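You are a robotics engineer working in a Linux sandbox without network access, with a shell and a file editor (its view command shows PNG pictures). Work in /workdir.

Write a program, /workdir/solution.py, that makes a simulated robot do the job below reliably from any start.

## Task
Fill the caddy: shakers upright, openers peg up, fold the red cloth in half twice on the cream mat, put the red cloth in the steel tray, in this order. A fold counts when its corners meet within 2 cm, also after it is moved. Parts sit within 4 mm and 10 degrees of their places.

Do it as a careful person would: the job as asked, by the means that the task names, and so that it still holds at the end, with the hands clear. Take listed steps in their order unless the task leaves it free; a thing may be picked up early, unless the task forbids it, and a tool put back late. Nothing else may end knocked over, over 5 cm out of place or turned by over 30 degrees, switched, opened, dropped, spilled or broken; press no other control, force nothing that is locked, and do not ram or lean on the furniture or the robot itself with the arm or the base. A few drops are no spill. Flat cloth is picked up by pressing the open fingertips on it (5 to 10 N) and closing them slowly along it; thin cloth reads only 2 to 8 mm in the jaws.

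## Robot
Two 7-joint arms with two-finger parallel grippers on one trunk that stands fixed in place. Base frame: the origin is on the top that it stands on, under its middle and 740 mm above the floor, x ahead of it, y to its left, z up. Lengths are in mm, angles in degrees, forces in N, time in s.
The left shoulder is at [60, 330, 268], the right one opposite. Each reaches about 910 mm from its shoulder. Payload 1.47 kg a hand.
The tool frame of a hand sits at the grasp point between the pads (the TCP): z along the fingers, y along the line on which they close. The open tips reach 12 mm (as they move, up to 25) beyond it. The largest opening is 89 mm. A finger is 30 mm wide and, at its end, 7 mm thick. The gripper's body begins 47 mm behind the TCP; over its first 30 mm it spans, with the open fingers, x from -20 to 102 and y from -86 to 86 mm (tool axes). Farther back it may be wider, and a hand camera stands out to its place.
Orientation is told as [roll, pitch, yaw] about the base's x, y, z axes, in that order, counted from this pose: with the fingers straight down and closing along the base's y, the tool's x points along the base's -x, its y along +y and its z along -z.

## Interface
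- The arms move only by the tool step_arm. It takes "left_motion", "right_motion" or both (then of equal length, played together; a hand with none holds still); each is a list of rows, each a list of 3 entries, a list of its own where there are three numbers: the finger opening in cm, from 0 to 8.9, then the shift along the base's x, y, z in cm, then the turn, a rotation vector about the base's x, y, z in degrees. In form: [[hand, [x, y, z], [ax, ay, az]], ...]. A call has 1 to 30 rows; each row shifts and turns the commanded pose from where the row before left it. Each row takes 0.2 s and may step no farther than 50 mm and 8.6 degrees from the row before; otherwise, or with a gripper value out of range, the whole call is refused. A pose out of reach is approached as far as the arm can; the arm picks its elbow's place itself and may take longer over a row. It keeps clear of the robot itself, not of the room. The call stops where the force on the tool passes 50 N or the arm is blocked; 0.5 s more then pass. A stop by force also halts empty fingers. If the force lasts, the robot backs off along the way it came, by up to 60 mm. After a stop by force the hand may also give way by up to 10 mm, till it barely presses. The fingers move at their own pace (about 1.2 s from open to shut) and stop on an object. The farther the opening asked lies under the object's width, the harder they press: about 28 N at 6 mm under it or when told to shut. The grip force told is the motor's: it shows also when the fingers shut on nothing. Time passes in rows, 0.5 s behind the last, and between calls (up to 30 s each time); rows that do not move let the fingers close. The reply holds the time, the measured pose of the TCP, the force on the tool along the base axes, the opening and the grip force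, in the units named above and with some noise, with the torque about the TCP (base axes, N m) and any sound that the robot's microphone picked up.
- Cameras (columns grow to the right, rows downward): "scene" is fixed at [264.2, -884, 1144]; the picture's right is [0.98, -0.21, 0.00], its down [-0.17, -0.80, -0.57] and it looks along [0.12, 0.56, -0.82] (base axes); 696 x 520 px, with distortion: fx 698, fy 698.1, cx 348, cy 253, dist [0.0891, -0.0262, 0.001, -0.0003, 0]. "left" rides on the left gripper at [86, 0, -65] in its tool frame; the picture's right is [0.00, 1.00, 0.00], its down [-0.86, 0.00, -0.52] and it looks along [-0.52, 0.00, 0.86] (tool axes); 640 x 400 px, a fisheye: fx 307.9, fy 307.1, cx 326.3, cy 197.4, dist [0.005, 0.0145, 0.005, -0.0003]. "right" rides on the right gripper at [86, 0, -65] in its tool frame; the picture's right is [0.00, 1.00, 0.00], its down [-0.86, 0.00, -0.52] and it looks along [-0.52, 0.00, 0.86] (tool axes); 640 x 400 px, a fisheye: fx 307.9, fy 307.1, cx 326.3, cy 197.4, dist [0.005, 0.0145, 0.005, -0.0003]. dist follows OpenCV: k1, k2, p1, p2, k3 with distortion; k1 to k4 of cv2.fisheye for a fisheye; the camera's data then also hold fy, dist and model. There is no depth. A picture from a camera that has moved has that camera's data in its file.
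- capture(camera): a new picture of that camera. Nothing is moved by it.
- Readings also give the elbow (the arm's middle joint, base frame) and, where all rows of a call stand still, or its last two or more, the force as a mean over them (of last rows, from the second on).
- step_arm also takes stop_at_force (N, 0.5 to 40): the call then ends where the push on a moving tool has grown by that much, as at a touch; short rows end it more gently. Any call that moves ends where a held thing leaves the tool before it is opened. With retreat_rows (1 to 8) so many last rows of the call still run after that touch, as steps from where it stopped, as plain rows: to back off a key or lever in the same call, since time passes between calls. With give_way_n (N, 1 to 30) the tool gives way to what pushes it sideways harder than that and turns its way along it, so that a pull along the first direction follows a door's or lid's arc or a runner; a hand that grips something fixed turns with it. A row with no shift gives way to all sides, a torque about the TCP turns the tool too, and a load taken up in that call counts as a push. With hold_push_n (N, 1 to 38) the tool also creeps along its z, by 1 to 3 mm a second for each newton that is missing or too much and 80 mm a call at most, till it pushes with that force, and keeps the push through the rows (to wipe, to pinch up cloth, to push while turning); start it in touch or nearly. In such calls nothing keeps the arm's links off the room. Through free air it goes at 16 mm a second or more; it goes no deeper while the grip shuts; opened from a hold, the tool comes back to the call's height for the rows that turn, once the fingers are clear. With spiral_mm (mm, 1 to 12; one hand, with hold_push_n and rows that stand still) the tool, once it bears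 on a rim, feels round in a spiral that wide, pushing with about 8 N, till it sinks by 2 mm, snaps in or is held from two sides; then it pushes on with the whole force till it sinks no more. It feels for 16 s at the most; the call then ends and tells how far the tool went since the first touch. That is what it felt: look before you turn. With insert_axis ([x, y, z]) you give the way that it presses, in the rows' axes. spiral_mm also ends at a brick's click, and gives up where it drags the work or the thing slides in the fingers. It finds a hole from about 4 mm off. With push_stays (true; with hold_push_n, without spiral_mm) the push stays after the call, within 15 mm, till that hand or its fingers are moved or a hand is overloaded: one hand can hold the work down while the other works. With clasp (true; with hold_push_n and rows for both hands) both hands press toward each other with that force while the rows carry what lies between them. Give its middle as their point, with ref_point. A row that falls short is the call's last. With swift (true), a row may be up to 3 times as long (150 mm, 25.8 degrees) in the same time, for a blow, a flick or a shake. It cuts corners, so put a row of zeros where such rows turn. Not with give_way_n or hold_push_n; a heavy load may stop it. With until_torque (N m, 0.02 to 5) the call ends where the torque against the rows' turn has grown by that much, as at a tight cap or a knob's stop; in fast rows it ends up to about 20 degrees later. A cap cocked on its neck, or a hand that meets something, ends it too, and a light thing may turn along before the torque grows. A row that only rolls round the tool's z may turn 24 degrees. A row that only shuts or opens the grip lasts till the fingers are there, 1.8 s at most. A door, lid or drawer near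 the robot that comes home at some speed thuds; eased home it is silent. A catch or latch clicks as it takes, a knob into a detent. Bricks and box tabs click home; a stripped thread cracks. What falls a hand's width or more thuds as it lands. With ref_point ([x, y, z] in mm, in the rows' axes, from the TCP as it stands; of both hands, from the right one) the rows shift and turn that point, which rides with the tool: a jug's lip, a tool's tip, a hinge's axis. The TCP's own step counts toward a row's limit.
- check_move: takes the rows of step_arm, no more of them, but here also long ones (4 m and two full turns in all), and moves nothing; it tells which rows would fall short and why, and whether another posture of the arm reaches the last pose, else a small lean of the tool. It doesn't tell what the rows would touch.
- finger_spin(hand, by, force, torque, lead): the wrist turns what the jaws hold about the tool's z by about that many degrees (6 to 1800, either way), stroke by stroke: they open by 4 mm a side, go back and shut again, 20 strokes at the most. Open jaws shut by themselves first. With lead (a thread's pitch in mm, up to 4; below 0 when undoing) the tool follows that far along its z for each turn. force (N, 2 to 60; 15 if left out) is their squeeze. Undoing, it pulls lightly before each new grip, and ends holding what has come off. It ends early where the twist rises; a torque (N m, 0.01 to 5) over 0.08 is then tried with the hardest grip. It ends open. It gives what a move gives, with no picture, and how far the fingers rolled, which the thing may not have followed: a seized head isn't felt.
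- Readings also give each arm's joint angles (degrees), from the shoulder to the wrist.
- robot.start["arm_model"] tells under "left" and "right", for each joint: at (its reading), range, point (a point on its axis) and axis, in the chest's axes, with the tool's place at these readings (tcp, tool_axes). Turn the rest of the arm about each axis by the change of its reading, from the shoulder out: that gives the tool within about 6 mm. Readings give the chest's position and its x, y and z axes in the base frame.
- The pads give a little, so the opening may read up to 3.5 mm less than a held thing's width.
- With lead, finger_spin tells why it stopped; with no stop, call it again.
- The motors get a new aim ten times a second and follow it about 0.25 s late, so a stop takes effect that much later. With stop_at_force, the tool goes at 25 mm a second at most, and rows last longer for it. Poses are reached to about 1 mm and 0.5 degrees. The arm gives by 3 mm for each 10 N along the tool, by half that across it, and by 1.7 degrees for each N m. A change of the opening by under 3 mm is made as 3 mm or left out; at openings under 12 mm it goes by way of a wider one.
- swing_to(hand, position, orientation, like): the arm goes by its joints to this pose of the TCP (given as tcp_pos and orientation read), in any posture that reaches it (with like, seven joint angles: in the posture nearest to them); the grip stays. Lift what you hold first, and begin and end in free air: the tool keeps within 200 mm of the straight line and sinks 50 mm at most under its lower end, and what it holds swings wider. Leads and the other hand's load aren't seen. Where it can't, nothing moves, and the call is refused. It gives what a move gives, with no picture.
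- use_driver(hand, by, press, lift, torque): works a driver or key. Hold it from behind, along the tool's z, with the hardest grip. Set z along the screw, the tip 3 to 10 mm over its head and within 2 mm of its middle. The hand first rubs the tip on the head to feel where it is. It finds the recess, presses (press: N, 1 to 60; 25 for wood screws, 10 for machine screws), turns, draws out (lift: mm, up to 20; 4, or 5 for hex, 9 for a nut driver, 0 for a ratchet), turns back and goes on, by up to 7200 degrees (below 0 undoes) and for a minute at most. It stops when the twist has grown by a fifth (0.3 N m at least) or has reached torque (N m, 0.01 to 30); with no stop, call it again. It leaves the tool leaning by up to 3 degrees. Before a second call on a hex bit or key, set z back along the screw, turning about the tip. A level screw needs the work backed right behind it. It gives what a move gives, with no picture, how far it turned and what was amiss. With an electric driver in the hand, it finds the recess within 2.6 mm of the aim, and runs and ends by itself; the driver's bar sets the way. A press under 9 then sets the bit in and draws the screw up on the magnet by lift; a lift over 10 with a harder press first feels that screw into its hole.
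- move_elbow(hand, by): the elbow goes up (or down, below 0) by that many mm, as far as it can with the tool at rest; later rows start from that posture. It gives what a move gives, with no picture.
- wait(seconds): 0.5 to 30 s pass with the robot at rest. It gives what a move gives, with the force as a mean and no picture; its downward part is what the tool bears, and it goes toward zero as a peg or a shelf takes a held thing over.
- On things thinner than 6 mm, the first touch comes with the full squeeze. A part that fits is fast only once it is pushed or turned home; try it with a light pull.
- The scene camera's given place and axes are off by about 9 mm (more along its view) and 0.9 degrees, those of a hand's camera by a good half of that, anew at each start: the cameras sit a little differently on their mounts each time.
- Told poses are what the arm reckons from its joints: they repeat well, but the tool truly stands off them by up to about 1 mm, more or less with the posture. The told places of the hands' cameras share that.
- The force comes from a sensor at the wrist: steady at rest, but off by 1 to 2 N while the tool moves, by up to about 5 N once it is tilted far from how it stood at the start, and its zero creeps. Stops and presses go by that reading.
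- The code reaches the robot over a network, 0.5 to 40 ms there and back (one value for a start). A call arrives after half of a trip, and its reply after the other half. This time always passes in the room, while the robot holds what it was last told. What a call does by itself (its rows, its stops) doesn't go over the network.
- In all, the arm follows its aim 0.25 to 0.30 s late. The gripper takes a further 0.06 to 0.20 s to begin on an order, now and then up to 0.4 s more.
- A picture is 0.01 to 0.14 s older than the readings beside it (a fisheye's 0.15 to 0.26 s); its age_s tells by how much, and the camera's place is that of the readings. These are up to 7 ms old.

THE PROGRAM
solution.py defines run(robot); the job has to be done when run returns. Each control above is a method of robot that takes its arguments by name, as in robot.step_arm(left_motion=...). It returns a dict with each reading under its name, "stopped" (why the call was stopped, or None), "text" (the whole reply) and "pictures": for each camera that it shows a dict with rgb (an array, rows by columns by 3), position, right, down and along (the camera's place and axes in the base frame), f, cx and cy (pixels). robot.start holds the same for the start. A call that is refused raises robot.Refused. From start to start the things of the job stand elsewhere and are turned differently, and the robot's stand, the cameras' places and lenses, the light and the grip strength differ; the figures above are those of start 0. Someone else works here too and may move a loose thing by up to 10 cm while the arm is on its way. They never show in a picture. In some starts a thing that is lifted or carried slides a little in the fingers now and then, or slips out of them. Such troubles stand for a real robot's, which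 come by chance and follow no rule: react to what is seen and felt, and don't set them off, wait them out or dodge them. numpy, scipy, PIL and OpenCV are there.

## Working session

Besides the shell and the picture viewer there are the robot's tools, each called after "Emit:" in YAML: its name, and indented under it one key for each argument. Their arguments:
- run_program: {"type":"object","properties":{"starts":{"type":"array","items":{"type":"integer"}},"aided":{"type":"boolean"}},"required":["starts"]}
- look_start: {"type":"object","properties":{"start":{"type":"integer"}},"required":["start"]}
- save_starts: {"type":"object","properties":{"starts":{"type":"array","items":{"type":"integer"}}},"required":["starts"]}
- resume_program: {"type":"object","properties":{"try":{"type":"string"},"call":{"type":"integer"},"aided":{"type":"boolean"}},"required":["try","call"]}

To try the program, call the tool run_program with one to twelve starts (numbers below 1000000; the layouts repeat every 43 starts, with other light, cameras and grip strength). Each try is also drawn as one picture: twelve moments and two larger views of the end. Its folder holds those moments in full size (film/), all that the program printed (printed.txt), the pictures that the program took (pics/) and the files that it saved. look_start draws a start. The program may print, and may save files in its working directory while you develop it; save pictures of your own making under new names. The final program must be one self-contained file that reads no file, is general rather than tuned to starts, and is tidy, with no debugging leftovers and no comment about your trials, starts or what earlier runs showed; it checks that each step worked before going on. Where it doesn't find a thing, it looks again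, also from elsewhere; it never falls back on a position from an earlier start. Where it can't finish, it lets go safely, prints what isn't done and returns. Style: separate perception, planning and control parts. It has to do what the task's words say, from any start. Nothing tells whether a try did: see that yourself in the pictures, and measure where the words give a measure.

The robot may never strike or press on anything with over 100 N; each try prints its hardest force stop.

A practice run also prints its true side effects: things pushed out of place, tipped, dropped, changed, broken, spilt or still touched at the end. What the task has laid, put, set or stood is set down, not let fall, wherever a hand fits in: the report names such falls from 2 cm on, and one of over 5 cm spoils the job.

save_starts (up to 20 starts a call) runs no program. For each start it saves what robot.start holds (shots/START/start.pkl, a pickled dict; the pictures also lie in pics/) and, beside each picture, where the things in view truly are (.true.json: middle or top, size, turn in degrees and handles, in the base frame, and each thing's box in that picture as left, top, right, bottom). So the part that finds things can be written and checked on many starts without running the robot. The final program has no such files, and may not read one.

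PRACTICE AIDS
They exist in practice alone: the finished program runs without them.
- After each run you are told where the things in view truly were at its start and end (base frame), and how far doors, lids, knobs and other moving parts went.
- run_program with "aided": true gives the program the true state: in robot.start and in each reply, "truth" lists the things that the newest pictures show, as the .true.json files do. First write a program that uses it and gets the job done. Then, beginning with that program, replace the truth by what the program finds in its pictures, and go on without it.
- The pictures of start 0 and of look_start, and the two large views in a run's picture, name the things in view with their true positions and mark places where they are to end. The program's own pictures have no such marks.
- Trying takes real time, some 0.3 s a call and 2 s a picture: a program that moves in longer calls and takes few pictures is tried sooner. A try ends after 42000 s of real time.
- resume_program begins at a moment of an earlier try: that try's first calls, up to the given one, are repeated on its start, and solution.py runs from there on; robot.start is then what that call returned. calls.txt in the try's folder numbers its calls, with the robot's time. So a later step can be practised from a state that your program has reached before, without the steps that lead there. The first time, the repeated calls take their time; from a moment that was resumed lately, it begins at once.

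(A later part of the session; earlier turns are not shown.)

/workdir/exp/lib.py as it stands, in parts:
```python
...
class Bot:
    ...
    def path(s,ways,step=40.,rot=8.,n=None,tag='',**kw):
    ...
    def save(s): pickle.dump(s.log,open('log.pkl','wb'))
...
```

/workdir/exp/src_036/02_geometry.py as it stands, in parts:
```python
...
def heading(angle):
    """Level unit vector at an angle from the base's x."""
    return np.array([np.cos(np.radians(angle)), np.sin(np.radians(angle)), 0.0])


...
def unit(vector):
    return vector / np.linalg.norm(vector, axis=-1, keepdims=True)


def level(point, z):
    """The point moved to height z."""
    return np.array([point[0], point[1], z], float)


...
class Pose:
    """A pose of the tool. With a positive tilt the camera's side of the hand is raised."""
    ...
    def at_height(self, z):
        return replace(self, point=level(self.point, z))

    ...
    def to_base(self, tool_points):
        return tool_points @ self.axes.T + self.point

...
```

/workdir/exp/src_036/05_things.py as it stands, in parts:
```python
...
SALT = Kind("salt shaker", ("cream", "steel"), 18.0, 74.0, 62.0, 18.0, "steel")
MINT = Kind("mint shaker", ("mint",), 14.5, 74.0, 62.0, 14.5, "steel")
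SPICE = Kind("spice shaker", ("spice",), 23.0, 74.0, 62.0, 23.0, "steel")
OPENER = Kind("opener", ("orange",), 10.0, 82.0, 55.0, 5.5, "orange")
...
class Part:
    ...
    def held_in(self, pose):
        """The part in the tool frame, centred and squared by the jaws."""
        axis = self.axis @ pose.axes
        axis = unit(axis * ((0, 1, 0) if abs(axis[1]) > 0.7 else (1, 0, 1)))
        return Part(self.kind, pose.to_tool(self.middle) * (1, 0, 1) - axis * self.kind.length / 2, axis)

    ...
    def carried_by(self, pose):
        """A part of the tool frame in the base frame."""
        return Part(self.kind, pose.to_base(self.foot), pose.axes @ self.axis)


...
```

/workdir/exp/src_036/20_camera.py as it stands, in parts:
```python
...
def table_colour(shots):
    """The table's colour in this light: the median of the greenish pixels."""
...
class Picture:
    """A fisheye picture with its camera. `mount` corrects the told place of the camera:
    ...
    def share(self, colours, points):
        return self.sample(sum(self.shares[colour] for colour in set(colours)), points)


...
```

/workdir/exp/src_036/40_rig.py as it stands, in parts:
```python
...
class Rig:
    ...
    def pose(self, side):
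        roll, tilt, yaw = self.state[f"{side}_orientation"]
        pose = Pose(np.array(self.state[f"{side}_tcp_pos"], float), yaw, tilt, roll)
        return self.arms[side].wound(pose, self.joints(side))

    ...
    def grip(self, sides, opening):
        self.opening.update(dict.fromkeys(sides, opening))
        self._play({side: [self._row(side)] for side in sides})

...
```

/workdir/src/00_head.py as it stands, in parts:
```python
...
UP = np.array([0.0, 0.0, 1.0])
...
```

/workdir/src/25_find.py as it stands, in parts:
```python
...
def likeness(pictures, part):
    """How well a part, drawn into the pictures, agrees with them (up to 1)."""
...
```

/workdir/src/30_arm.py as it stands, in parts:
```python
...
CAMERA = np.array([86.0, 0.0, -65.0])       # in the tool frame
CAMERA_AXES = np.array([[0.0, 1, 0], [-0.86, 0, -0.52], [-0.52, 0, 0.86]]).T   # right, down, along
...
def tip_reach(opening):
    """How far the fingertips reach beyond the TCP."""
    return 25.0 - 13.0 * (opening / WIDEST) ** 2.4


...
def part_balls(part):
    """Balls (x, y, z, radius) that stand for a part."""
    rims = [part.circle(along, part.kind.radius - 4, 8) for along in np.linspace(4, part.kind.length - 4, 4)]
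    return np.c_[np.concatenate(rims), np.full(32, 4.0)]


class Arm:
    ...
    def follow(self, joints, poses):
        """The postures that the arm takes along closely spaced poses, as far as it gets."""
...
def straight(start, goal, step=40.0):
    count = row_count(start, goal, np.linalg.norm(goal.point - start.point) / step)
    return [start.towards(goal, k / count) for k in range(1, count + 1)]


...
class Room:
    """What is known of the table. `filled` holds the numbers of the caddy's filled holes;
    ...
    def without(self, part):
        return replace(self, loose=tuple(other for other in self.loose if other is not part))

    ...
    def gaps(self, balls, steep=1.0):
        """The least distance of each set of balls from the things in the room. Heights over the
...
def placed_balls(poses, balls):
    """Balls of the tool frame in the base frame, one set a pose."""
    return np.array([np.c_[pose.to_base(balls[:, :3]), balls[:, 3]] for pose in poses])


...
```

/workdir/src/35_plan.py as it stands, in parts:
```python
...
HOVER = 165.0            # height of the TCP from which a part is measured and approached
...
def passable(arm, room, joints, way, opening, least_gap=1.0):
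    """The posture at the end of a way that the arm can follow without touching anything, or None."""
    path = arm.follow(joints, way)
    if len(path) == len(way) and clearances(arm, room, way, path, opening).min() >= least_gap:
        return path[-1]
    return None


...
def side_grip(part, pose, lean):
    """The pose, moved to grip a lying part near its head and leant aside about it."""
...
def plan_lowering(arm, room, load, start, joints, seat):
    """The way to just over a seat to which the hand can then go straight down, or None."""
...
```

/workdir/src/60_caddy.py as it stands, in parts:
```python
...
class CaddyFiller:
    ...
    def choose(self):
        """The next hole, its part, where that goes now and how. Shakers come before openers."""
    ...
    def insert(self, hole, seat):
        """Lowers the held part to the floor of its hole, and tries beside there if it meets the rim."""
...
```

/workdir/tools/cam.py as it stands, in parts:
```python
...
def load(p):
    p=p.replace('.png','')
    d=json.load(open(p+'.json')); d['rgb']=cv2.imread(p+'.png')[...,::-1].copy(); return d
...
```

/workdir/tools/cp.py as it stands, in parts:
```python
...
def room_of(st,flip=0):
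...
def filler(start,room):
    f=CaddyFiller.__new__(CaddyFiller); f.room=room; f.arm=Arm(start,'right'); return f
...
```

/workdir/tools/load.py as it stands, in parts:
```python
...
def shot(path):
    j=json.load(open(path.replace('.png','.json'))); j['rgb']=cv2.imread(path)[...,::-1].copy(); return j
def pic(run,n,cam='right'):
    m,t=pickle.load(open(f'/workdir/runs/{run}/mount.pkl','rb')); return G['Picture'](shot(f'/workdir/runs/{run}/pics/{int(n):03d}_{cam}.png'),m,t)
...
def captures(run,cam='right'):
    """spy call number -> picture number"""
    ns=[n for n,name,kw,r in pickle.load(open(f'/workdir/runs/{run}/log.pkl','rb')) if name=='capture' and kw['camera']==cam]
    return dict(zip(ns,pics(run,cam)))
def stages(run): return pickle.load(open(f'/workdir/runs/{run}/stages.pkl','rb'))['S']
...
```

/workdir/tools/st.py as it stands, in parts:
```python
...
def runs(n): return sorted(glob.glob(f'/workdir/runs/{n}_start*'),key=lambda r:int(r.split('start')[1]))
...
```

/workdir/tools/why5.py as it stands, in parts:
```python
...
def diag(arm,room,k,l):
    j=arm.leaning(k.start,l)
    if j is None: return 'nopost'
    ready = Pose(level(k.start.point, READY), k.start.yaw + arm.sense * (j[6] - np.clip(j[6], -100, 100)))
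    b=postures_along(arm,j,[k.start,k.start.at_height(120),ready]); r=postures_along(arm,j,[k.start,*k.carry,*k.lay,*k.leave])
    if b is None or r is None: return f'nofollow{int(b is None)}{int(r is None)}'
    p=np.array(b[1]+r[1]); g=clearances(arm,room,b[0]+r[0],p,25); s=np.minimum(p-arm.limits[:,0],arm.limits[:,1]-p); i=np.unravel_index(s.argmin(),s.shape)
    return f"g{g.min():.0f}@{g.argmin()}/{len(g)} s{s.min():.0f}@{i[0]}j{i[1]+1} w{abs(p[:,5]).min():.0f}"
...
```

View /workdir/runs/037_start2008/pics/076_right.png

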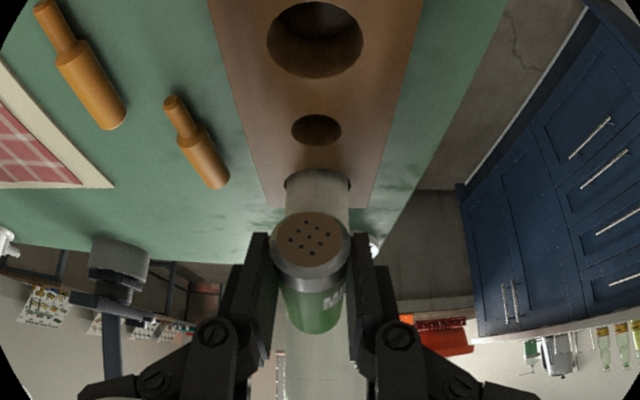

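```bash
cd /workdir && cat > tools/over.py <<'E'
# how close carried parts pass over tall things
import sys; sys.path.insert(0,'/workdir/tools')
from load import *
import cp,load
for st in sys.argv[1:]:
    if '=' in st: exec(st,load.G); continue
    start,room=cp.room_of(int(st)); f=cp.filler(start,room); out=[]
    for _ in range(9):
        if len(room.filled)==5: break
        hole,part,goal,tr=f.choose(); others=room.without(part); ld=part.held_in(tr.grip)
        j=passable(f.arm,others,tr.joints,[tr.grip.at_height(HOVER),*straight(tr.grip.at_height(HOVER),tr.grip,25.)],tr.opening)
        way=(plan_sighting if goal.in_caddy else plan_lowering)(f.arm,others,ld,tr.grip,j,tr.seat)
        if goal.in_caddy:
            j2=f.arm.follow(j,way)[-1]; way=way+plan_lowering(f.arm,others,ld,way[-1],j2,tr.seat)
        fine=[q for a,b in zip(way,way[1:]) for q in straight(a,b,6.)]
        tall=Room(loose=(*others.loose,*others.seated)); drop=None
        for d in range(0,45,3):
            b=placed_balls(fine,part_balls(ld))-(0,0,d,0); b[...,2]=np.maximum(b[...,2],5)
            if tall.gaps(b).min()<0: drop=d; break
        top=max(ld.carried_by(q).foot[2] for q in way)
        out.append(f"{hole if goal.in_caddy else 'sh'}:{tr.cost:.0f}"+(f"/d{drop}" if drop is not None else '')+(f"/h{top:.0f}" if top>60 and part.upright else ''))
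        room.loose=others.loose
        if goal.in_caddy: room.filled|={hole}
        else: room.loose+=(goal,)
    print(st,*out,flush=True)
E
(python3 tools/over.py $(seq 0 2 42) > /tmp/a.txt 2>&1 &) ; python3 tools/over.py $(seq 1 2 42) > /tmp/b.txt 2>&1; sleep 25; cat /tmp/a.txt /tmp/b.txt | sort -n | cut -c1-120
cat > tools/ctr.py <<'E'
import numpy as np,itertools,sys,pickle
sys.path.insert(0,'/workdir/tools')
from st import runs,loc
R37=[([[-7,5],[-3,6],[2,-6]],[7,15,19,5]),([[-7,4],[-6,4],[1,-8]],[7,11,20,5]),([[-7,3],[-7,13],[-4,0]],[6,14,19,5]),([[-8,3],[-8,11],[-3,-1]],[6,14,18,5]),([[-10,2],[-8,3],[-1,-7]],[6,15,18,5]),([[-10,4],[-12,8],[-8,-6]],[6,14,19,5]),([[-7,4],[2,14],[9,3]],[6,15,18,5]),([[-8,3],[-3,5],[-3,-10]],[6,15,16,5]),([[-10,4],[-6,4],[2,-7]],[6,15,20,5]),([[-8,5],[-7,2],[1,-10]],[7,16,18,5]),([[-9,2],[-8,0],[0,-8]],[7,16,18,5]),([[-15,-1],[-12,-3],[-7,-16]],[5,13,17,5])]
A=np.array([np.c_[np.r_[c,[[0,0]]],z] for c,z in R37],float)
B=[];M=[]
for r in runs('034'):
    S=pickle.load(open(r+'/stages.pkl','rb'))['S']; j=[s['tag'] for s in S].index('tow')
    for L,s in ((B,S[j+2]),(M,S[j-3])): L.append(np.c_[s['c']-s['c'][3],s['z']])
def sp(C,k=3): return np.max([np.linalg.norm(C[:,a,:k]-C[:,b,:k],axis=1) for a,b in itertools.combinations(range(4),2)],axis=0)
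for name,C in (('037',A),('034',np.array(B)),('034 after fold',np.array(M))):
    print(name,'mean',C.mean(0).round(1).tolist(),'sd',C.std(0)[1:3,:2].round(1).tolist())
    for dy in (0,1.5,3,4.5):
        o=''
        for dx in (1.5,0,-1.5,-3):
            D=C.copy(); D[:,1:3,:2]+=(dx,dy); s=sp(D); o+=f' | dx{dx}: {s.mean():.1f} max {s.max():.1f} n{(s>20).sum()} 2D {sp(D,2).max():.0f}'
        print(' dy',dy,o)
E
python3 tools/ctr.py
```

```text
0 0:5 2:3/d15/h89 4:2/d27 1:7/d18 3:6
1 0:4 2:2 4:4/d30 1:10/d30 3:8/d12
2 0:4/d27 2:2 4:0 1:9/d24 3:7/d33
3 0:5 2:2 4:0 1:7/d18 3:7/d12
4 0:0 2:0 4:2/d30 1:7/d39 3:7
5 0:6 2:3 4:1 1:9/d36 3:7
6 4:4 2:2 0:4 3:8 1:6
7 0:0 2:0 4:0 1:5/d12 3:6/d12
8 0:4/d18/h89 2:3 4:0 1:8 3:8
9 0:0 2:3 4:0 1:6/d33 3:6
10 0:1 2:0 4:0 1:7/d9 3:7/d12
11 0:3/h89 2:1 4:2 1:8/d18 3:6
12 0:4/d15/h89 2:2 4:0 1:7/d36 3:6
13 0:0 2:2 4:0 1:6/d33 3:5
14 0:5/h98 2:3/d15/h89 4:3 1:8/d12 3:7
15 0:5 2:2/d27 4:0 1:7/d24 3:8
16 0:5 2:4 4:1 1:8/d21 3:7
17 0:5 2:2 4:3/d30 1:8/d24 3:8
18 0:5/d27 2:2 4:1 1:10/d39 3:7
19 0:1 2:4 4:0 1:6 3:6
20 0:3/d18/h89 2:0 4:1/d30 1:7/d12 sh:9 3:6/d12
21 0:7/d30 2:3 4:1 1:9/d15 3:7
22 4:3 2:4 0:2 3:8 1:9
23 4:2/h89 2:1 0:0 3:9 1:6/d12
24 0:0 2:4 4:0 1:6/d36 3:5
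25 0:4/d18/h89 2:1 4:0 1:9/d33 3:5
26 0:4/d27 2:4 4:0 1:6/d33 3:7/d12
27 0:1 2:0 4:0 1:5/d33 3:6/d12
28 0:2 2:0 4:0 1:7/d33 3:7/d39
29 4:3/d18/h89 2:2 0:5 3:9/d21 1:6
30 0:3/d27 2:5/d12/h89 4:0 1:8/d39 3:6
31 0:3 2:4 4:0/d30 1:7 sh:9 3:6
32 0:5 2:1 4:0 1:7/d21 3:7/d33
33 0:5 2:2 4:0 1:8/d21 3:7/d12
34 4:0/d18/h89 2:3 0:1 3:8 1:7/d12
35 0:5 2:4 4:1 1:9/d39 3:9
36 0:0 2:1 4:0 1:6/d15 3:5/d15
37 0:4 2:2 4:0 1:8/d39 3:7
38 0:3/d15/h89 2:1 4:3 1:7/d15 3:8
39 4:4/d18/h89 2:3 0:4/d27 3:8/d12 1:10
40 0:5/h89 2:1 4:4 1:7/d15 3:6
41 0:4 2:4/d27 4:2 1:8/d36 3:8
42 0:4 2:3 4:1 1:7/d21 3:8/d12
037 mean [[-8.8, 3.2, 6.2], [-6.5, 5.6, 14.4], [-0.9, -6.3, 18.3], [0.0, 0.0, 5.0]] sd [[3.7, 4.9], [4.4, 4.9]]
 dy 0  | dx1.5: 19.1 max 22.3 n5 2D 18 | dx0: 18.7 max 21.5 n4 2D 17 | dx-1.5: 18.5 max 21.7 n3 2D 18 | dx-3: 18.3 max 22.4 n1 2D 19
 dy 1.5  | dx1.5: 18.7 max 21.6 n4 2D 18 | dx0: 18.3 max 20.7 n3 2D 16 | dx-1.5: 18.1 max 20.7 n1 2D 17 | dx-3: 18.0 max 21.3 n1 2D 18
 dy 3  | dx1.5: 18.5 max 21.3 n2 2D 18 | dx0: 18.0 max 20.1 n2 2D 17 | dx-1.5: 17.9 max 20.2 n1 2D 18 | dx-3: 18.0 max 20.9 n3 2D 19
 dy 4.5  | dx1.5: 18.3 max 21.5 n3 2D 19 | dx0: 18.0 max 21.1 n2 2D 19 | dx-1.5: 18.0 max 21.4 n4 2D 19 | dx-3: 18.3 max 22.1 n4 2D 20
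034 mean [[-8.4, 3.9, 6.7], [-6.4, 5.1, 13.4], [1.8, -4.5, 17.7], [0.0, 0.0, 5.0]] sd [[2.4, 4.0], [3.2, 3.4]]
 dy 0  | dx1.5: 18.5 max 21.4 n2 2D 18 | dx0: 17.6 max 20.2 n1 2D 16 | dx-1.5: 16.8 max 19.2 n0 2D 16 | dx-3: 16.3 max 19.2 n0 2D 16
 dy 1.5  | dx1.5: 17.8 max 21.3 n2 2D 18 | dx0: 16.9 max 20.1 n1 2D 16 | dx-1.5: 16.2 max 19.2 n0 2D 17 | dx-3: 16.0 max 19.2 n0 2D 17
 dy 3  | dx1.5: 17.3 max 21.2 n1 2D 18 | dx0: 16.3 max 20.0 n1 2D 18 | dx-1.5: 16.0 max 19.2 n0 2D 18 | dx-3: 16.1 max 19.2 n0 2D 18
 dy 4.5  | dx1.5: 16.9 max 21.3 n1 2D 20 | dx0: 16.2 max 20.1 n1 2D 19 | dx-1.5: 16.1 max 19.7 n0 2D 20 | dx-3: 16.7 max 19.8 n0 2D 20
034 after fold mean [[-10.0, 4.4, 6.3], [-12.4, 10.4, 13.3], [-3.7, 1.5, 18.2], [0.0, 0.0, 5.0]] sd [[1.7, 3.3], [2.8, 3.3]]
 dy 0  | dx1.5: 18.0 max 20.0 n0 2D 20 | dx0: 18.7 max 20.7 n3 2D 21 | dx-1.5: 19.7 max 21.5 n5 2D 21 | dx-3: 20.8 max 22.5 n9 2D 22
 dy 1.5  | dx1.5: 18.7 max 21.4 n2 2D 21 | dx0: 19.6 max 22.0 n5 2D 22 | dx-1.5: 20.6 max 22.7 n7 2D 23 | dx-3: 21.6 max 23.5 n11 2D 23
 dy 3  | dx1.5: 19.6 max 22.7 n5 2D 23 | dx0: 20.5 max 23.3 n7 2D 23 | dx-1.5: 21.5 max 24.0 n10 2D 24 | dx-3: 22.5 max 24.8 n11 2D 25
 dy 4.5  | dx1.5: 20.7 max 24.1 n9 2D 24 | dx0: 21.5 max 24.7 n9 2D 25 | dx-1.5: 22.4 max 25.3 n11 2D 25 | dx-3: 23.4 max 26.1 n12 2D 26
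```

```bash
cd /workdir && python3 - <<'E'
from PIL import Image,ImageDraw
import glob
M=Image.new('RGB',(1920,1260))
for i,s in enumerate(range(2000,2012)):
    f=sorted(glob.glob(f'runs/037_start{s}/pics/*_right.png'))[-1]
    im=Image.open(f).crop((160,40,480,320)).resize((480,420),Image.LANCZOS); ImageDraw.Draw(im).text((5,5),str(s),fill='yellow'); M.paste(im,((i%4)*480,(i//4)*420))
M.save('view/m.png')
E
```

```text
(no output)
```

View /workdir/view/m.png

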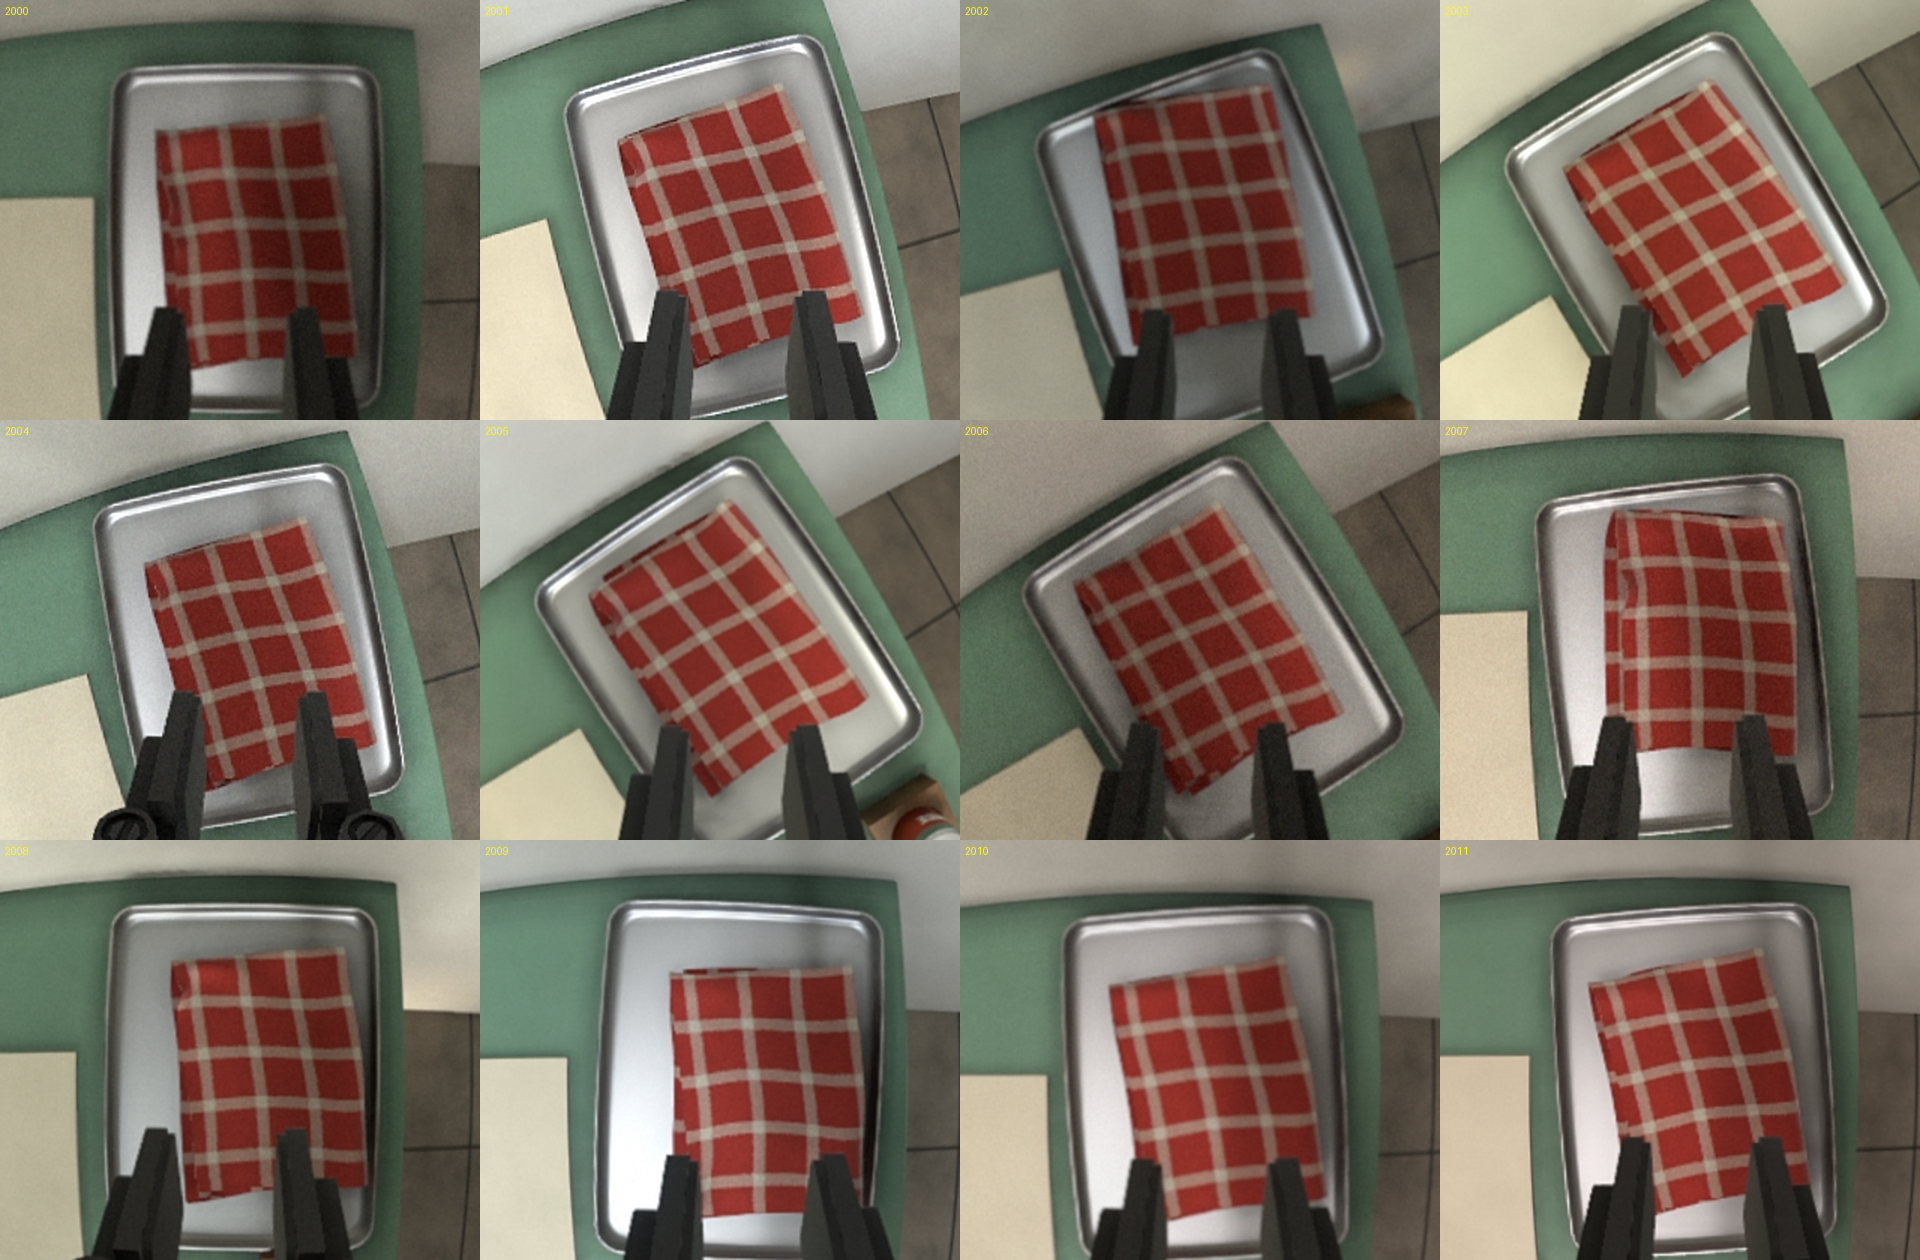

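```bash
cd /workdir && cat > tools/held.py <<'E'
import sys; sys.path.insert(0,'/workdir/tools')
from load import *
from st import runs
def pose_of(j):
    A=np.array([j['right'],j['down'],j['along']]).T@np.linalg.inv(CAMERA_AXES); A=Rotation.from_matrix(A).as_matrix()
    r,t,y=Rotation.from_matrix(A@np.diag([-1.,1,-1])).as_euler('xyz',degrees=True); return Pose(np.array(j['position'])-A@CAMERA,y,t,r)
def held(pose,kind): return Part(kind,pose.to_base(UP*(tip_reach(2*kind.radius)-13))-UP*(kind.length-21),UP)
def body_share(p,part):
    ray=unit(level(p.position-part.foot,0)); pts=part.foot+ray*part.kind.radius+UP*np.linspace(6,30,8)[:,None]
    return np.nanmean(p.share(part.kind.colours,pts))
if __name__=='__main__':
  t=table_colour([shot(f'runs/037_start2008/pics/{n:03d}_right.png') for n in (8,13)])
  for n,k in ((32,SALT),(76,MINT)):
    p=Picture(shot(f'runs/037_start2008/pics/{n:03d}_right.png'),np.zeros(6),t); h=held(pose_of(p.shot),k); print(n,round(likeness([p],h),2),round(body_share(p,h),2))
  for r in runs('034')+runs('036'):
    run=os.path.basename(r); L=pickle.load(open(r+'/log.pkl','rb')); cap=captures(run); w=None; o=''
    for n,name,kw,res in L:
        if name=='capture' and n in cap and w is not None:
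            k=[k for k in (SALT,MINT,SPICE) if -4.5<w[0]-2*k.radius<2.5 and w[1]>15]
            if k:
                p=pic(run,cap[n]); po=pose_of(p.shot)
                if abs(po.tilt)<35: h=held(po,k[0]); o+=f' {k[0].name[:2]}{po.tilt:.0f}:{likeness([p],h):.2f}/{body_share(p,h):.2f}'
        elif name!='capture' and res and 'right_width' in res: w=(res['right_width'],res['right_finger_force'])
    print(run[2:],o,flush=True)
E
python3 tools/held.py 2>&1 | cut -c1-170
```

```text
32 0.42 0.96
76 0.06 0.0
4_start19  sa0:0.80/0.96 mi-32:0.94/0.99 sp-0:0.93/0.99
4_start21  sa-32:0.47/0.95 mi-22:0.97/0.99
4_start23  sp-12:0.92/0.72 mi-12:0.93/0.98 sa0:0.52/0.95
4_start26  sa-32:0.62/0.96 mi-32:0.93/0.99 sp0:0.93/0.96
4_start29  sp-32:0.97/1.00 mi-12:0.97/0.98 sa-32:0.58/0.97 sa-32:0.49/0.97
4_start30  sa-32:0.59/0.97 mi-32:0.97/0.99 sp-0:0.90/0.99
4_start32  sa-32:0.46/0.97 mi-12:0.98/0.98 sp0:0.88/0.99
4_start33  sa-32:0.48/0.95 mi-22:0.98/0.99 sp0:0.91/0.99
4_start34  sp-0:0.90/0.90 mi-32:0.95/0.99 sa-12:0.64/0.95
4_start35  sa-32:0.36/0.96 mi-32:0.96/0.99 sp-12:0.91/0.98
4_start36  sa-0:0.81/0.94 mi0:0.94/0.97 sp0:0.96/0.95
4_start37  sa-32:0.40/0.97 sp-0:0.30/0.99 sp0:0.87/0.98
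6_start0  sa-32:0.53/0.95 sp-22:0.92/0.99
6_start5  sa-32:0.49/0.97 sp0:0.93/0.94
6_start7  sa-0:0.88/0.94 sp0:0.96/0.90
6_start12  sa-32:0.70/0.96 sp0:0.89/0.97
6_start14  sa-32:0.06/0.97 sp-32:0.96/0.99
6_start16  mi-32:0.96/0.99 sp-12:0.96/0.98
6_start21  sa-32:0.46/0.96 mi-32:0.96/1.00 sp-12:0.97/0.99
6_start22  sp-32:0.96/0.99 mi-32:0.95/1.00 sa-12:0.54/0.95
6_start31  mi-32:0.93/0.99 sp0:0.90/0.99
6_start37  sa-32:0.43/0.97 sp0:0.87/0.97
6_start39  sp-32:0.97/0.99 mi-22:0.96/0.99 sa-22:0.56/0.98
6_start42  sa-22:0.59/0.96 mi-32:0.97/0.99 sp0:0.94/0.99
```

```bash
cd /workdir && cat > tools/held2.py <<'E'
import sys; sys.path.insert(0,'/workdir/tools')
from load import *
from st import runs
from held import pose_of
def lying(po,kind):
    part=Part(kind,UP*kind.radius,heading(0)); g=Pose(part.foot,0,po.tilt+90) if po.tilt<0 else Pose(part.foot,180,po.tilt-90)
    return part.held_in(side_grip(part,g,0)).carried_by(po)
def body(p,part):
    pts=part.foot+unit(level(p.position-part.foot,0))*part.kind.radius+UP*np.linspace(6,22,6)[:,None]
    return p.share(part.kind.colours,pts)
for r in runs('034')+runs('036'):
    run=os.path.basename(r); L=pickle.load(open(r+'/log.pkl','rb')); cap=captures(run); w=None; o=''; gt=None
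    for n,name,kw,res in L:
        if name=='capture' and n in cap and w is not None:
            k=[k for k in (SALT,MINT,SPICE,OPENER) if -4.5<w[0]-2*k.radius<2.5 and w[1]>15]; p=pic(run,cap[n]); po=pose_of(p.shot)
            if k and abs(po.tilt-gt)>45: b=body(p,lying(po,k[0])); o+=f' {k[0].name[:2]}{po.tilt:.0f}:{np.nanmean(b) if np.isfinite(b).any() else -1:.2f}({np.isfinite(b).sum()})'
            if not k: gt=po.tilt
        elif name!='capture' and res and 'right_width' in res: w=(res['right_width'],res['right_finger_force'])
    print(run[2:],o,flush=True)
E
python3 tools/held2.py 2>&1 | cut -c1-170
```

```text
4_start19  op65:0.55(6) op65:0.55(6)
4_start21  sp65:0.08(3) sa60:0.96(6) op60:0.30(6) op65:0.75(6)
4_start23  op65:0.70(6) op65:0.35(6)
4_start26  op65:0.64(6) op65:0.69(6)
4_start29  op65:0.15(6) op60:0.01(6)
4_start30  op65:0.74(6) op70:0.72(6)
4_start32  op60:0.27(6) op65:0.21(6)
4_start33  op65:0.17(6) op60:0.35(6)
4_start34  op65:0.64(6) op65:0.41(6)
4_start35  op60:0.12(6) op65:0.94(6)
4_start36  op65:0.57(6) op65:0.79(6)
4_start37  op65:0.98(6) op65:0.79(6)
6_start0  mi65:0.69(6) op65:0.84(6) op65:0.78(6)
6_start5  mi65:0.65(6) op65:0.88(6) op60:0.32(6)
6_start7  mi65:0.50(6) op65:0.03(6) op65:0.35(6)
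6_start12  mi65:0.96(6) op65:0.76(6) op65:0.56(6)
6_start14  mi65:0.79(6) op65:1.00(6) op65:0.86(6)
6_start16  op60:0.99(6) op65:0.79(6)
6_start21  op60:0.06(6) op65:0.77(6)
6_start22  op60:0.10(6) op60:0.09(6)
6_start31  sa60:0.93(6) op65:0.98(6) op65:0.82(6)
6_start37  mi65:0.82(6) op65:0.85(6) op66:0.86(6)
6_start39  op65:0.87(6) op65:0.01(6)
6_start42  op65:0.68(6) op65:0.93(6)
```

```bash
cd /workdir; ls; cmp solution.py exp/final_037.py && echo same; wc -l solution.py src/*; ls tools dev
```

```text
dev
exp
pics
runs
shots
solution.py
src
start0
tools
view
same
  2214 solution.py
    19 src/00_head.py
    72 src/02_geometry.py
   119 src/05_things.py
   180 src/20_camera.py
   374 src/25_find.py
   245 src/30_arm.py
   239 src/35_plan.py
   284 src/37_fold.py
   136 src/40_rig.py
   141 src/50_scout.py
   224 src/60_caddy.py
   173 src/70_cloth.py
    27 src/90_run.py
  4447 total
dev:
_var.py
build.sh
data.py
e10.py
e5.py
e6.py
e7.py
e8.py
e9.py
final.sh
mock.py
r1.py
r3.py
r4.py
rig0.py
s1.py
spy.py
var.py

tools:
cam.py
clog.py
cm.py
cp.py
ctr.py
diag.py
dr.py
ed.py
ev.py
f1.py
f2.py
f3.py
f4.py
f5.py
f6.py
f7.py
f8.py
fall.py
fin.py
folds.py
fp.py
gr.py
h2.py
held.py
held2.py
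hem.py
load.py
ly.py
m.py
m1.py
mc.py
mk.py
mkvar.py
mont.py
moved.py
over.py
p.py
pk.py
q.py
rob.py
st.py
summ.py
t10.py
t8.py
t9.py
tow.py
towfit.py
towfit2.py
tr.py
tw.py
v.sh
why2.py
why3.py
why4.py
why5.py
why6.py
why8.py
```

```bash
cd /workdir; cat src/35_plan.py
```

```text
# ---------------------------------------------------------------- planning: ways, looks and parts

HOVER = 165.0            # height of the TCP from which a part is measured and approached
ENTRY = 12.0             # height of a carried part's foot over the caddy before it goes in
SWINGS = (0.0, 25.0, -25.0)
WIDE_SWINGS = (*SWINGS, 55.0, -55.0)
EASY = 11.0              # the cost of a transfer beyond which another way is looked for
SIDE_TILTS = (0, -20, -30, -38, 20, 40, 55)      # of the hand on a lying part, held by its sides or by its ends
END_TILTS = (0, -15, -28, -40, 15, 28)
SIDE_LEANS = (0.0, 8.0, -8.0)        # of the hand, to get at a part that lies close beside a tall thing


def ranked(arm, room, poses, opening, costs, least_gap=1.0, swing=0.0):
    """The usable poses as (cost, pose, joints), with tight places and strained postures last."""
    joints, slack = arm.postures(poses, swing)
    gaps = clearances(arm, room, poses, joints, opening)
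    strain = np.maximum(25 - slack, 0) / 8 + np.maximum(20 - abs(joints[:, 5]), 0) / 5 + abs(swing) / 25
    costs = np.array(costs) + strain + abs(joints[:, 4]) / 60 + abs(joints[:, 6]) / 200 + np.maximum(16 - gaps, 0) / 3
    return [(costs[i], arm.wound(poses[i], joints[i]), joints[i]) for i in np.argsort(costs)
            if slack[i] > 4 and gaps[i] >= least_gap]


def passable(arm, room, joints, way, opening, least_gap=1.0):
    """The posture at the end of a way that the arm can follow without touching anything, or None."""
    path = arm.follow(joints, way)
    if len(path) == len(way) and clearances(arm, room, way, path, opening).min() >= least_gap:
        return path[-1]
    return None


def plan_travel(arm, room, start, joints, goal, opening):
    """A way through the free air to a pose: up, round the shoulder and down. None if there is none."""
    for inward, rise in itertools.product((0, 60), (0, 60, 130)):
        ends = [pose.at_height(max(pose.point[2], HOVER + rise)) for pose in (start, goal)]
        way = straight(start, ends[0]) + arm.arc(*ends, inward) + straight(ends[1], goal)
        postures, slack = arm.postures(way)
        if passable(arm, room, joints, way, opening) is not None or (
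                slack.min() > 2 and abs(np.diff(postures, axis=0)).max() < 60
                and clearances(arm, room, way, postures, opening).min() >= 1.0):
            return way
    return None


def plan_looks(arm, room, target, distance, yaws, aims):
    """Poses from which the camera sees the target, best from straight above. By the aims it may
    look past the target, which brings that out of the way of the fingers."""
    poses, costs = [], []
    for yaw, lean in itertools.product(yaws, (0, 15, 30, 45)):
        place = target + distance * (np.cos(np.radians(lean)) * UP - np.sin(np.radians(lean)) * heading(yaw))
        for aim in aims:
            pose = Pose(place, yaw, CAMERA_LEAN - lean - aim).carrying(CAMERA, place)
            if pose.point[2] >= HOVER - 25:
                poses.append(pose)
                costs.append(lean / 12 + aim / 40)
    return [choice[1:] for choice in ranked(arm, room, poses, WIDEST, costs, 15.0)] if poses else []


@dataclass(frozen=True)
class Transfer:
    """How a part gets to its goal. `joints` is the posture over the grip."""
    grip: Pose
    joints: np.ndarray
    opening: float
    seat: Pose = None    # with the part at its goal
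    cost: float = 0.0


def finger_corners(pose, width):
    """From the TCP to the corners of the fingers' ends, in the base's axes."""
    return np.array([[x, 0.0, tip_reach(width)] for x in (-FINGER_HALF_WIDTH, FINGER_HALF_WIDTH)]) @ pose.axes.T


def side_grip(part, pose, lean):
    """The pose, moved to grip a lying part near its head and leant aside about it."""
    # The fingers' lowest corner ends under the part's axis, and the corner nearest to its foot
    # far enough from the foot to stay above the caddy.
    radius = part.kind.radius
    corners = finger_corners(pose, 2 * radius)
    along = CADDY_TOP - CADDY_FLOOR + 1.5 - (corners @ part.axis).min()
    depth = min(radius - 2 - (radius + 10) * np.radians(abs(lean)), 12.0)
    pose = replace(pose, point=part.foot + part.axis * along - UP * (depth + corners[:, 2].min()))
    return pose.turned(part.axis * lean, part.foot) if lean else pose


def end_grip(part, pose, aside):
    """The pose, moved to grip a lying part by its two ends, `aside` from the fingers' middle."""
    corners = finger_corners(pose, part.kind.length)
    shift = heading(pose.yaw) * aside - level(corners.mean(axis=0), corners[:, 2].min() + part.kind.radius - 2)
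    return replace(pose, point=part.middle + shift)


def grips_on(part, yaw, tilt):
    """The poses of this yaw and tilt that grip a part, as (cost, pose). An upright one is held by its upper half."""
    kind, pose = part.kind, Pose(part.foot, yaw, tilt)
    if part.upright:
        return [(0.0, pose.carrying(UP * (tip_reach(2 * kind.radius) - 13), part.foot + UP * (kind.length - 21)))]
    if abs(heading(yaw) @ part.axis) < 0.5:
        return [(3 + abs(aside) / 4, end_grip(part, pose, aside)) for aside in (0.0, 7.0, -7.0)]
    return [(abs(lean) / 1.5, side_grip(part, pose, lean)) for lean in SIDE_LEANS]


def grip_choices(part, goal):
    """Ways to hold a part, as (cost, tilt and yaws at the grip, tilt and yaws at the goal)."""
    any_yaw, angle = np.arange(0, 360, 10), bearing(part.axis)
    if part.upright:
        return [(abs(tilt) / 12, tilt, any_yaw, tilt, any_yaw) for tilt in (0, -12, -22, -32, 15)]
    if goal.upright:
        return ([(abs(tilt + 25) / 10, tilt, [angle + 180], tilt + 90, any_yaw) for tilt in (-15, -20, -25, -30)]
                + [(3.0, tilt, [angle], tilt - 90, any_yaw) for tilt in (55, 62)])
    return [(abs(tilt) / 12, tilt, [angle + turn], tilt, [bearing(goal.axis) + turn])
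            for turn, tilts in ((0, SIDE_TILTS), (180, SIDE_TILTS), (90, END_TILTS), (270, END_TILTS))
            for tilt in tilts if turn % 180 == 0 or abs(tilt) <= 2 * part.kind.radius]


def plan_carry(arm, room, load, start, joints, goal):
    """The lowest clear way on which the hand brings its load to a pose, and the posture there; or None."""
    for rise in (0, 20, 45, 75, 110):
        ends = [pose.at_height(max(start.point[2], goal.point[2]) + rise) for pose in (start, goal)]
        across = arm.arc(*ends)
        if room.gaps(placed_balls([ends[0], *across], part_balls(load))).min() >= ENTRY - 3:
            way = straight(start, ends[0], 25.0) + across + straight(ends[1], goal, 25.0)
            path = arm.follow(joints, way)
            if len(path) < len(way):
                break
            if clearances(arm, room, way, path, load.width).min() >= 1.0:
                return way, path[-1]
    return None


def entry_of(seat):
    return seat.moved(UP * (CADDY_TOP - CADDY_FLOOR + ENTRY))


def sightings(arm, room, load, seat):
    """Poses near a seat from which the camera sees the load's hole past the load, the best first."""
    rim = ring(level(seat.to_base(load.foot), CADDY_TOP), load.kind.radius + 5, 8)
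    poses, costs = [], []
    shifts = np.arange(-120.0, 121.0, 20.0)
    for x, y, rise in itertools.product(shifts, shifts, (0.0, 54.0)):
        pose = entry_of(seat).moved([x, y, rise])
        eye, held = pose.to_base(CAMERA), load.carried_by(pose)
        right, down, along = ((rim - eye) @ pose.axes @ CAMERA_AXES).T
        if ((abs(right) < 0.8 * along).all() and (abs(down / along + 0.2) < 0.4).all()
                and not hidden(eye, rim, [held, *room.seated]).any() and room.gaps(part_balls(held)) > ENTRY - 3):
            poses.append(pose)
            costs.append(np.linalg.norm((rim.mean(axis=0) - eye)[:2]) / 20 + np.hypot(x, y) / 80 + rise / 25
                         + max(25 - room.inland(held.foot), 0) / 20)
    found = [choice for swing in SWINGS if poses
             for choice in ranked(arm, room, poses, load.width, costs, swing=swing)[:2]]
    return [pose for _, pose, _ in sorted(found, key=lambda choice: choice[0]) if abs(pose.yaw - seat.yaw) < 1]


def plan_sighting(arm, room, load, start, joints, seat):
    """The way to a sighting from which the hand gets on to the seat, or None."""
    for pose in sightings(arm, room, load, seat)[:3]:
        there = plan_carry(arm, room, load, start, joints, pose)
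        if there is not None and plan_lowering(arm, room, load, pose, there[1], seat) is not None:
            return there[0]
    return None


def plan_lowering(arm, room, load, start, joints, seat):
    """The way to just over a seat to which the hand can then go straight down, or None."""
    if room.gaps(part_balls(load.carried_by(entry_of(seat).moved(-UP * (ENTRY - 2))))) < 0:
        return None
    way, posture = plan_carry(arm, room, load, start, joints, entry_of(seat)) or (None, None)
    if way is None or passable(arm, room, posture, straight(way[-1], seat), load.width) is None:
        return None
    return way


def plan_seats(arm, room, goal, load, tilt, yaws):
    """Poses, as (cost, pose), that hold the load at its goal."""
    turn = room.caddy.angle if goal.upright else 0.0
    seats = [Pose(goal.foot, yaw + turn, tilt).carrying(load.foot, goal.foot) for yaw in yaws]
    found = {}
    for swing in SWINGS:
        for cost, seat, _ in ranked(arm, room, seats, min(load.width + 10, WIDEST), [0] * len(seats), swing=swing):
            found.setdefault(round(seat.yaw), (cost, seat))
    return sorted(found.values(), key=lambda choice: choice[0])[:10]


def plan_grips(arm, room, part, tilt, yaws):
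    """Grips to which the open hand can go straight down, as (cost, transfer without a seat, posture at the grip)."""
    costs, grips = zip(*[(cost + 4 * room.failures(grip), grip)
                         for yaw in yaws for cost, grip in grips_on(part, yaw, tilt)])
    width = part.held_in(grips[0]).width
    opening = min(width + (24 if part.upright or width == part.kind.length else 10), WIDEST)
    for swing in WIDE_SWINGS:
        for cost, grip, _ in ranked(arm, room, grips, opening, costs, swing=swing)[:6]:
            hover = grip.at_height(HOVER)
            (joints,), (slack,) = arm.postures([hover], swing)
            if slack > 4 and abs(arm.wound(hover, joints).yaw - hover.yaw) < 1:
                lowered = passable(arm, room, joints, [hover, *straight(hover, grip, 25.0)], opening)
                if lowered is not None:
                    strain = max(12 - abs(lowered[5]), 0) / 3 + max(9 - arm.slack(lowered), 0)
                    yield cost + strain, Transfer(grip, joints, opening), lowered


def plan_transfer(arm, room, part, goal):
    """The best way to bring a part to a goal in the caddy or on the table, or None."""
    others = room.without(part)
    plan_way = plan_sighting if goal.in_caddy else plan_lowering
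    pairs = []
    for cost, tilt, yaws, seat_tilt, seat_yaws in grip_choices(part, goal):
        starts = list(itertools.islice(plan_grips(arm, others, part, tilt, yaws), 6 if part.upright else 12))
        if starts:
            ends = plan_seats(arm, others, goal, part.held_in(starts[0][1].grip), seat_tilt, seat_yaws)
            pairs += [(cost + a + b + abs(start.grip.yaw - seat.yaw) / 150, replace(start, seat=seat), posture)
                      for (a, start, posture), (b, seat) in itertools.product(starts, ends)]
    for cost, transfer, posture in sorted(pairs, key=lambda pair: pair[0])[:40]:
        if plan_way(arm, others, part.held_in(transfer.grip), transfer.grip, posture, transfer.seat) is not None:
            return replace(transfer, cost=cost)
    return None


def plan_shunt(arm, room, part, goal):
    """A free place from which an awkward part can reach its goal, and the transfer there; or None.
    That transfer's cost stands for both ways."""
    others = room.without(part)
    if not any(next(plan_grips(arm, others, part, tilt, yaws), None) for _, tilt, yaws, *_ in grip_choices(part, part)):
        return None
    moved = []
    for place in Grid(room.caddy.at(0), (500, 500), 35.0, room.caddy.angle).points.reshape(-1, 3):
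        away = heading(bearing(place - arm.shoulder))
        moved.append(Part(part.kind, level(place, 0), UP) if part.upright else
                     Part(part.kind, level(place, part.kind.radius) - away * part.kind.length / 2, away))
    moved.sort(key=lambda there: np.linalg.norm(there.middle - part.middle) / 3
               + abs(np.linalg.norm(level(there.middle - arm.shoulder, 0)) - 360))
    shunts = []
    for there in itertools.islice(filter(others.bare, moved), 10):
        transfer = plan_transfer(arm, room, part, there)
        if transfer is not None and (onward := plan_transfer(arm, others, there, goal)) is not None:
            shunts.append((there, replace(transfer, cost=max(transfer.cost, onward.cost) + 3)))
            if shunts[-1][1].cost < EASY + 3 or len(shunts) == 3:
                break
    return min(shunts, key=lambda shunt: shunt[1].cost, default=None)
```

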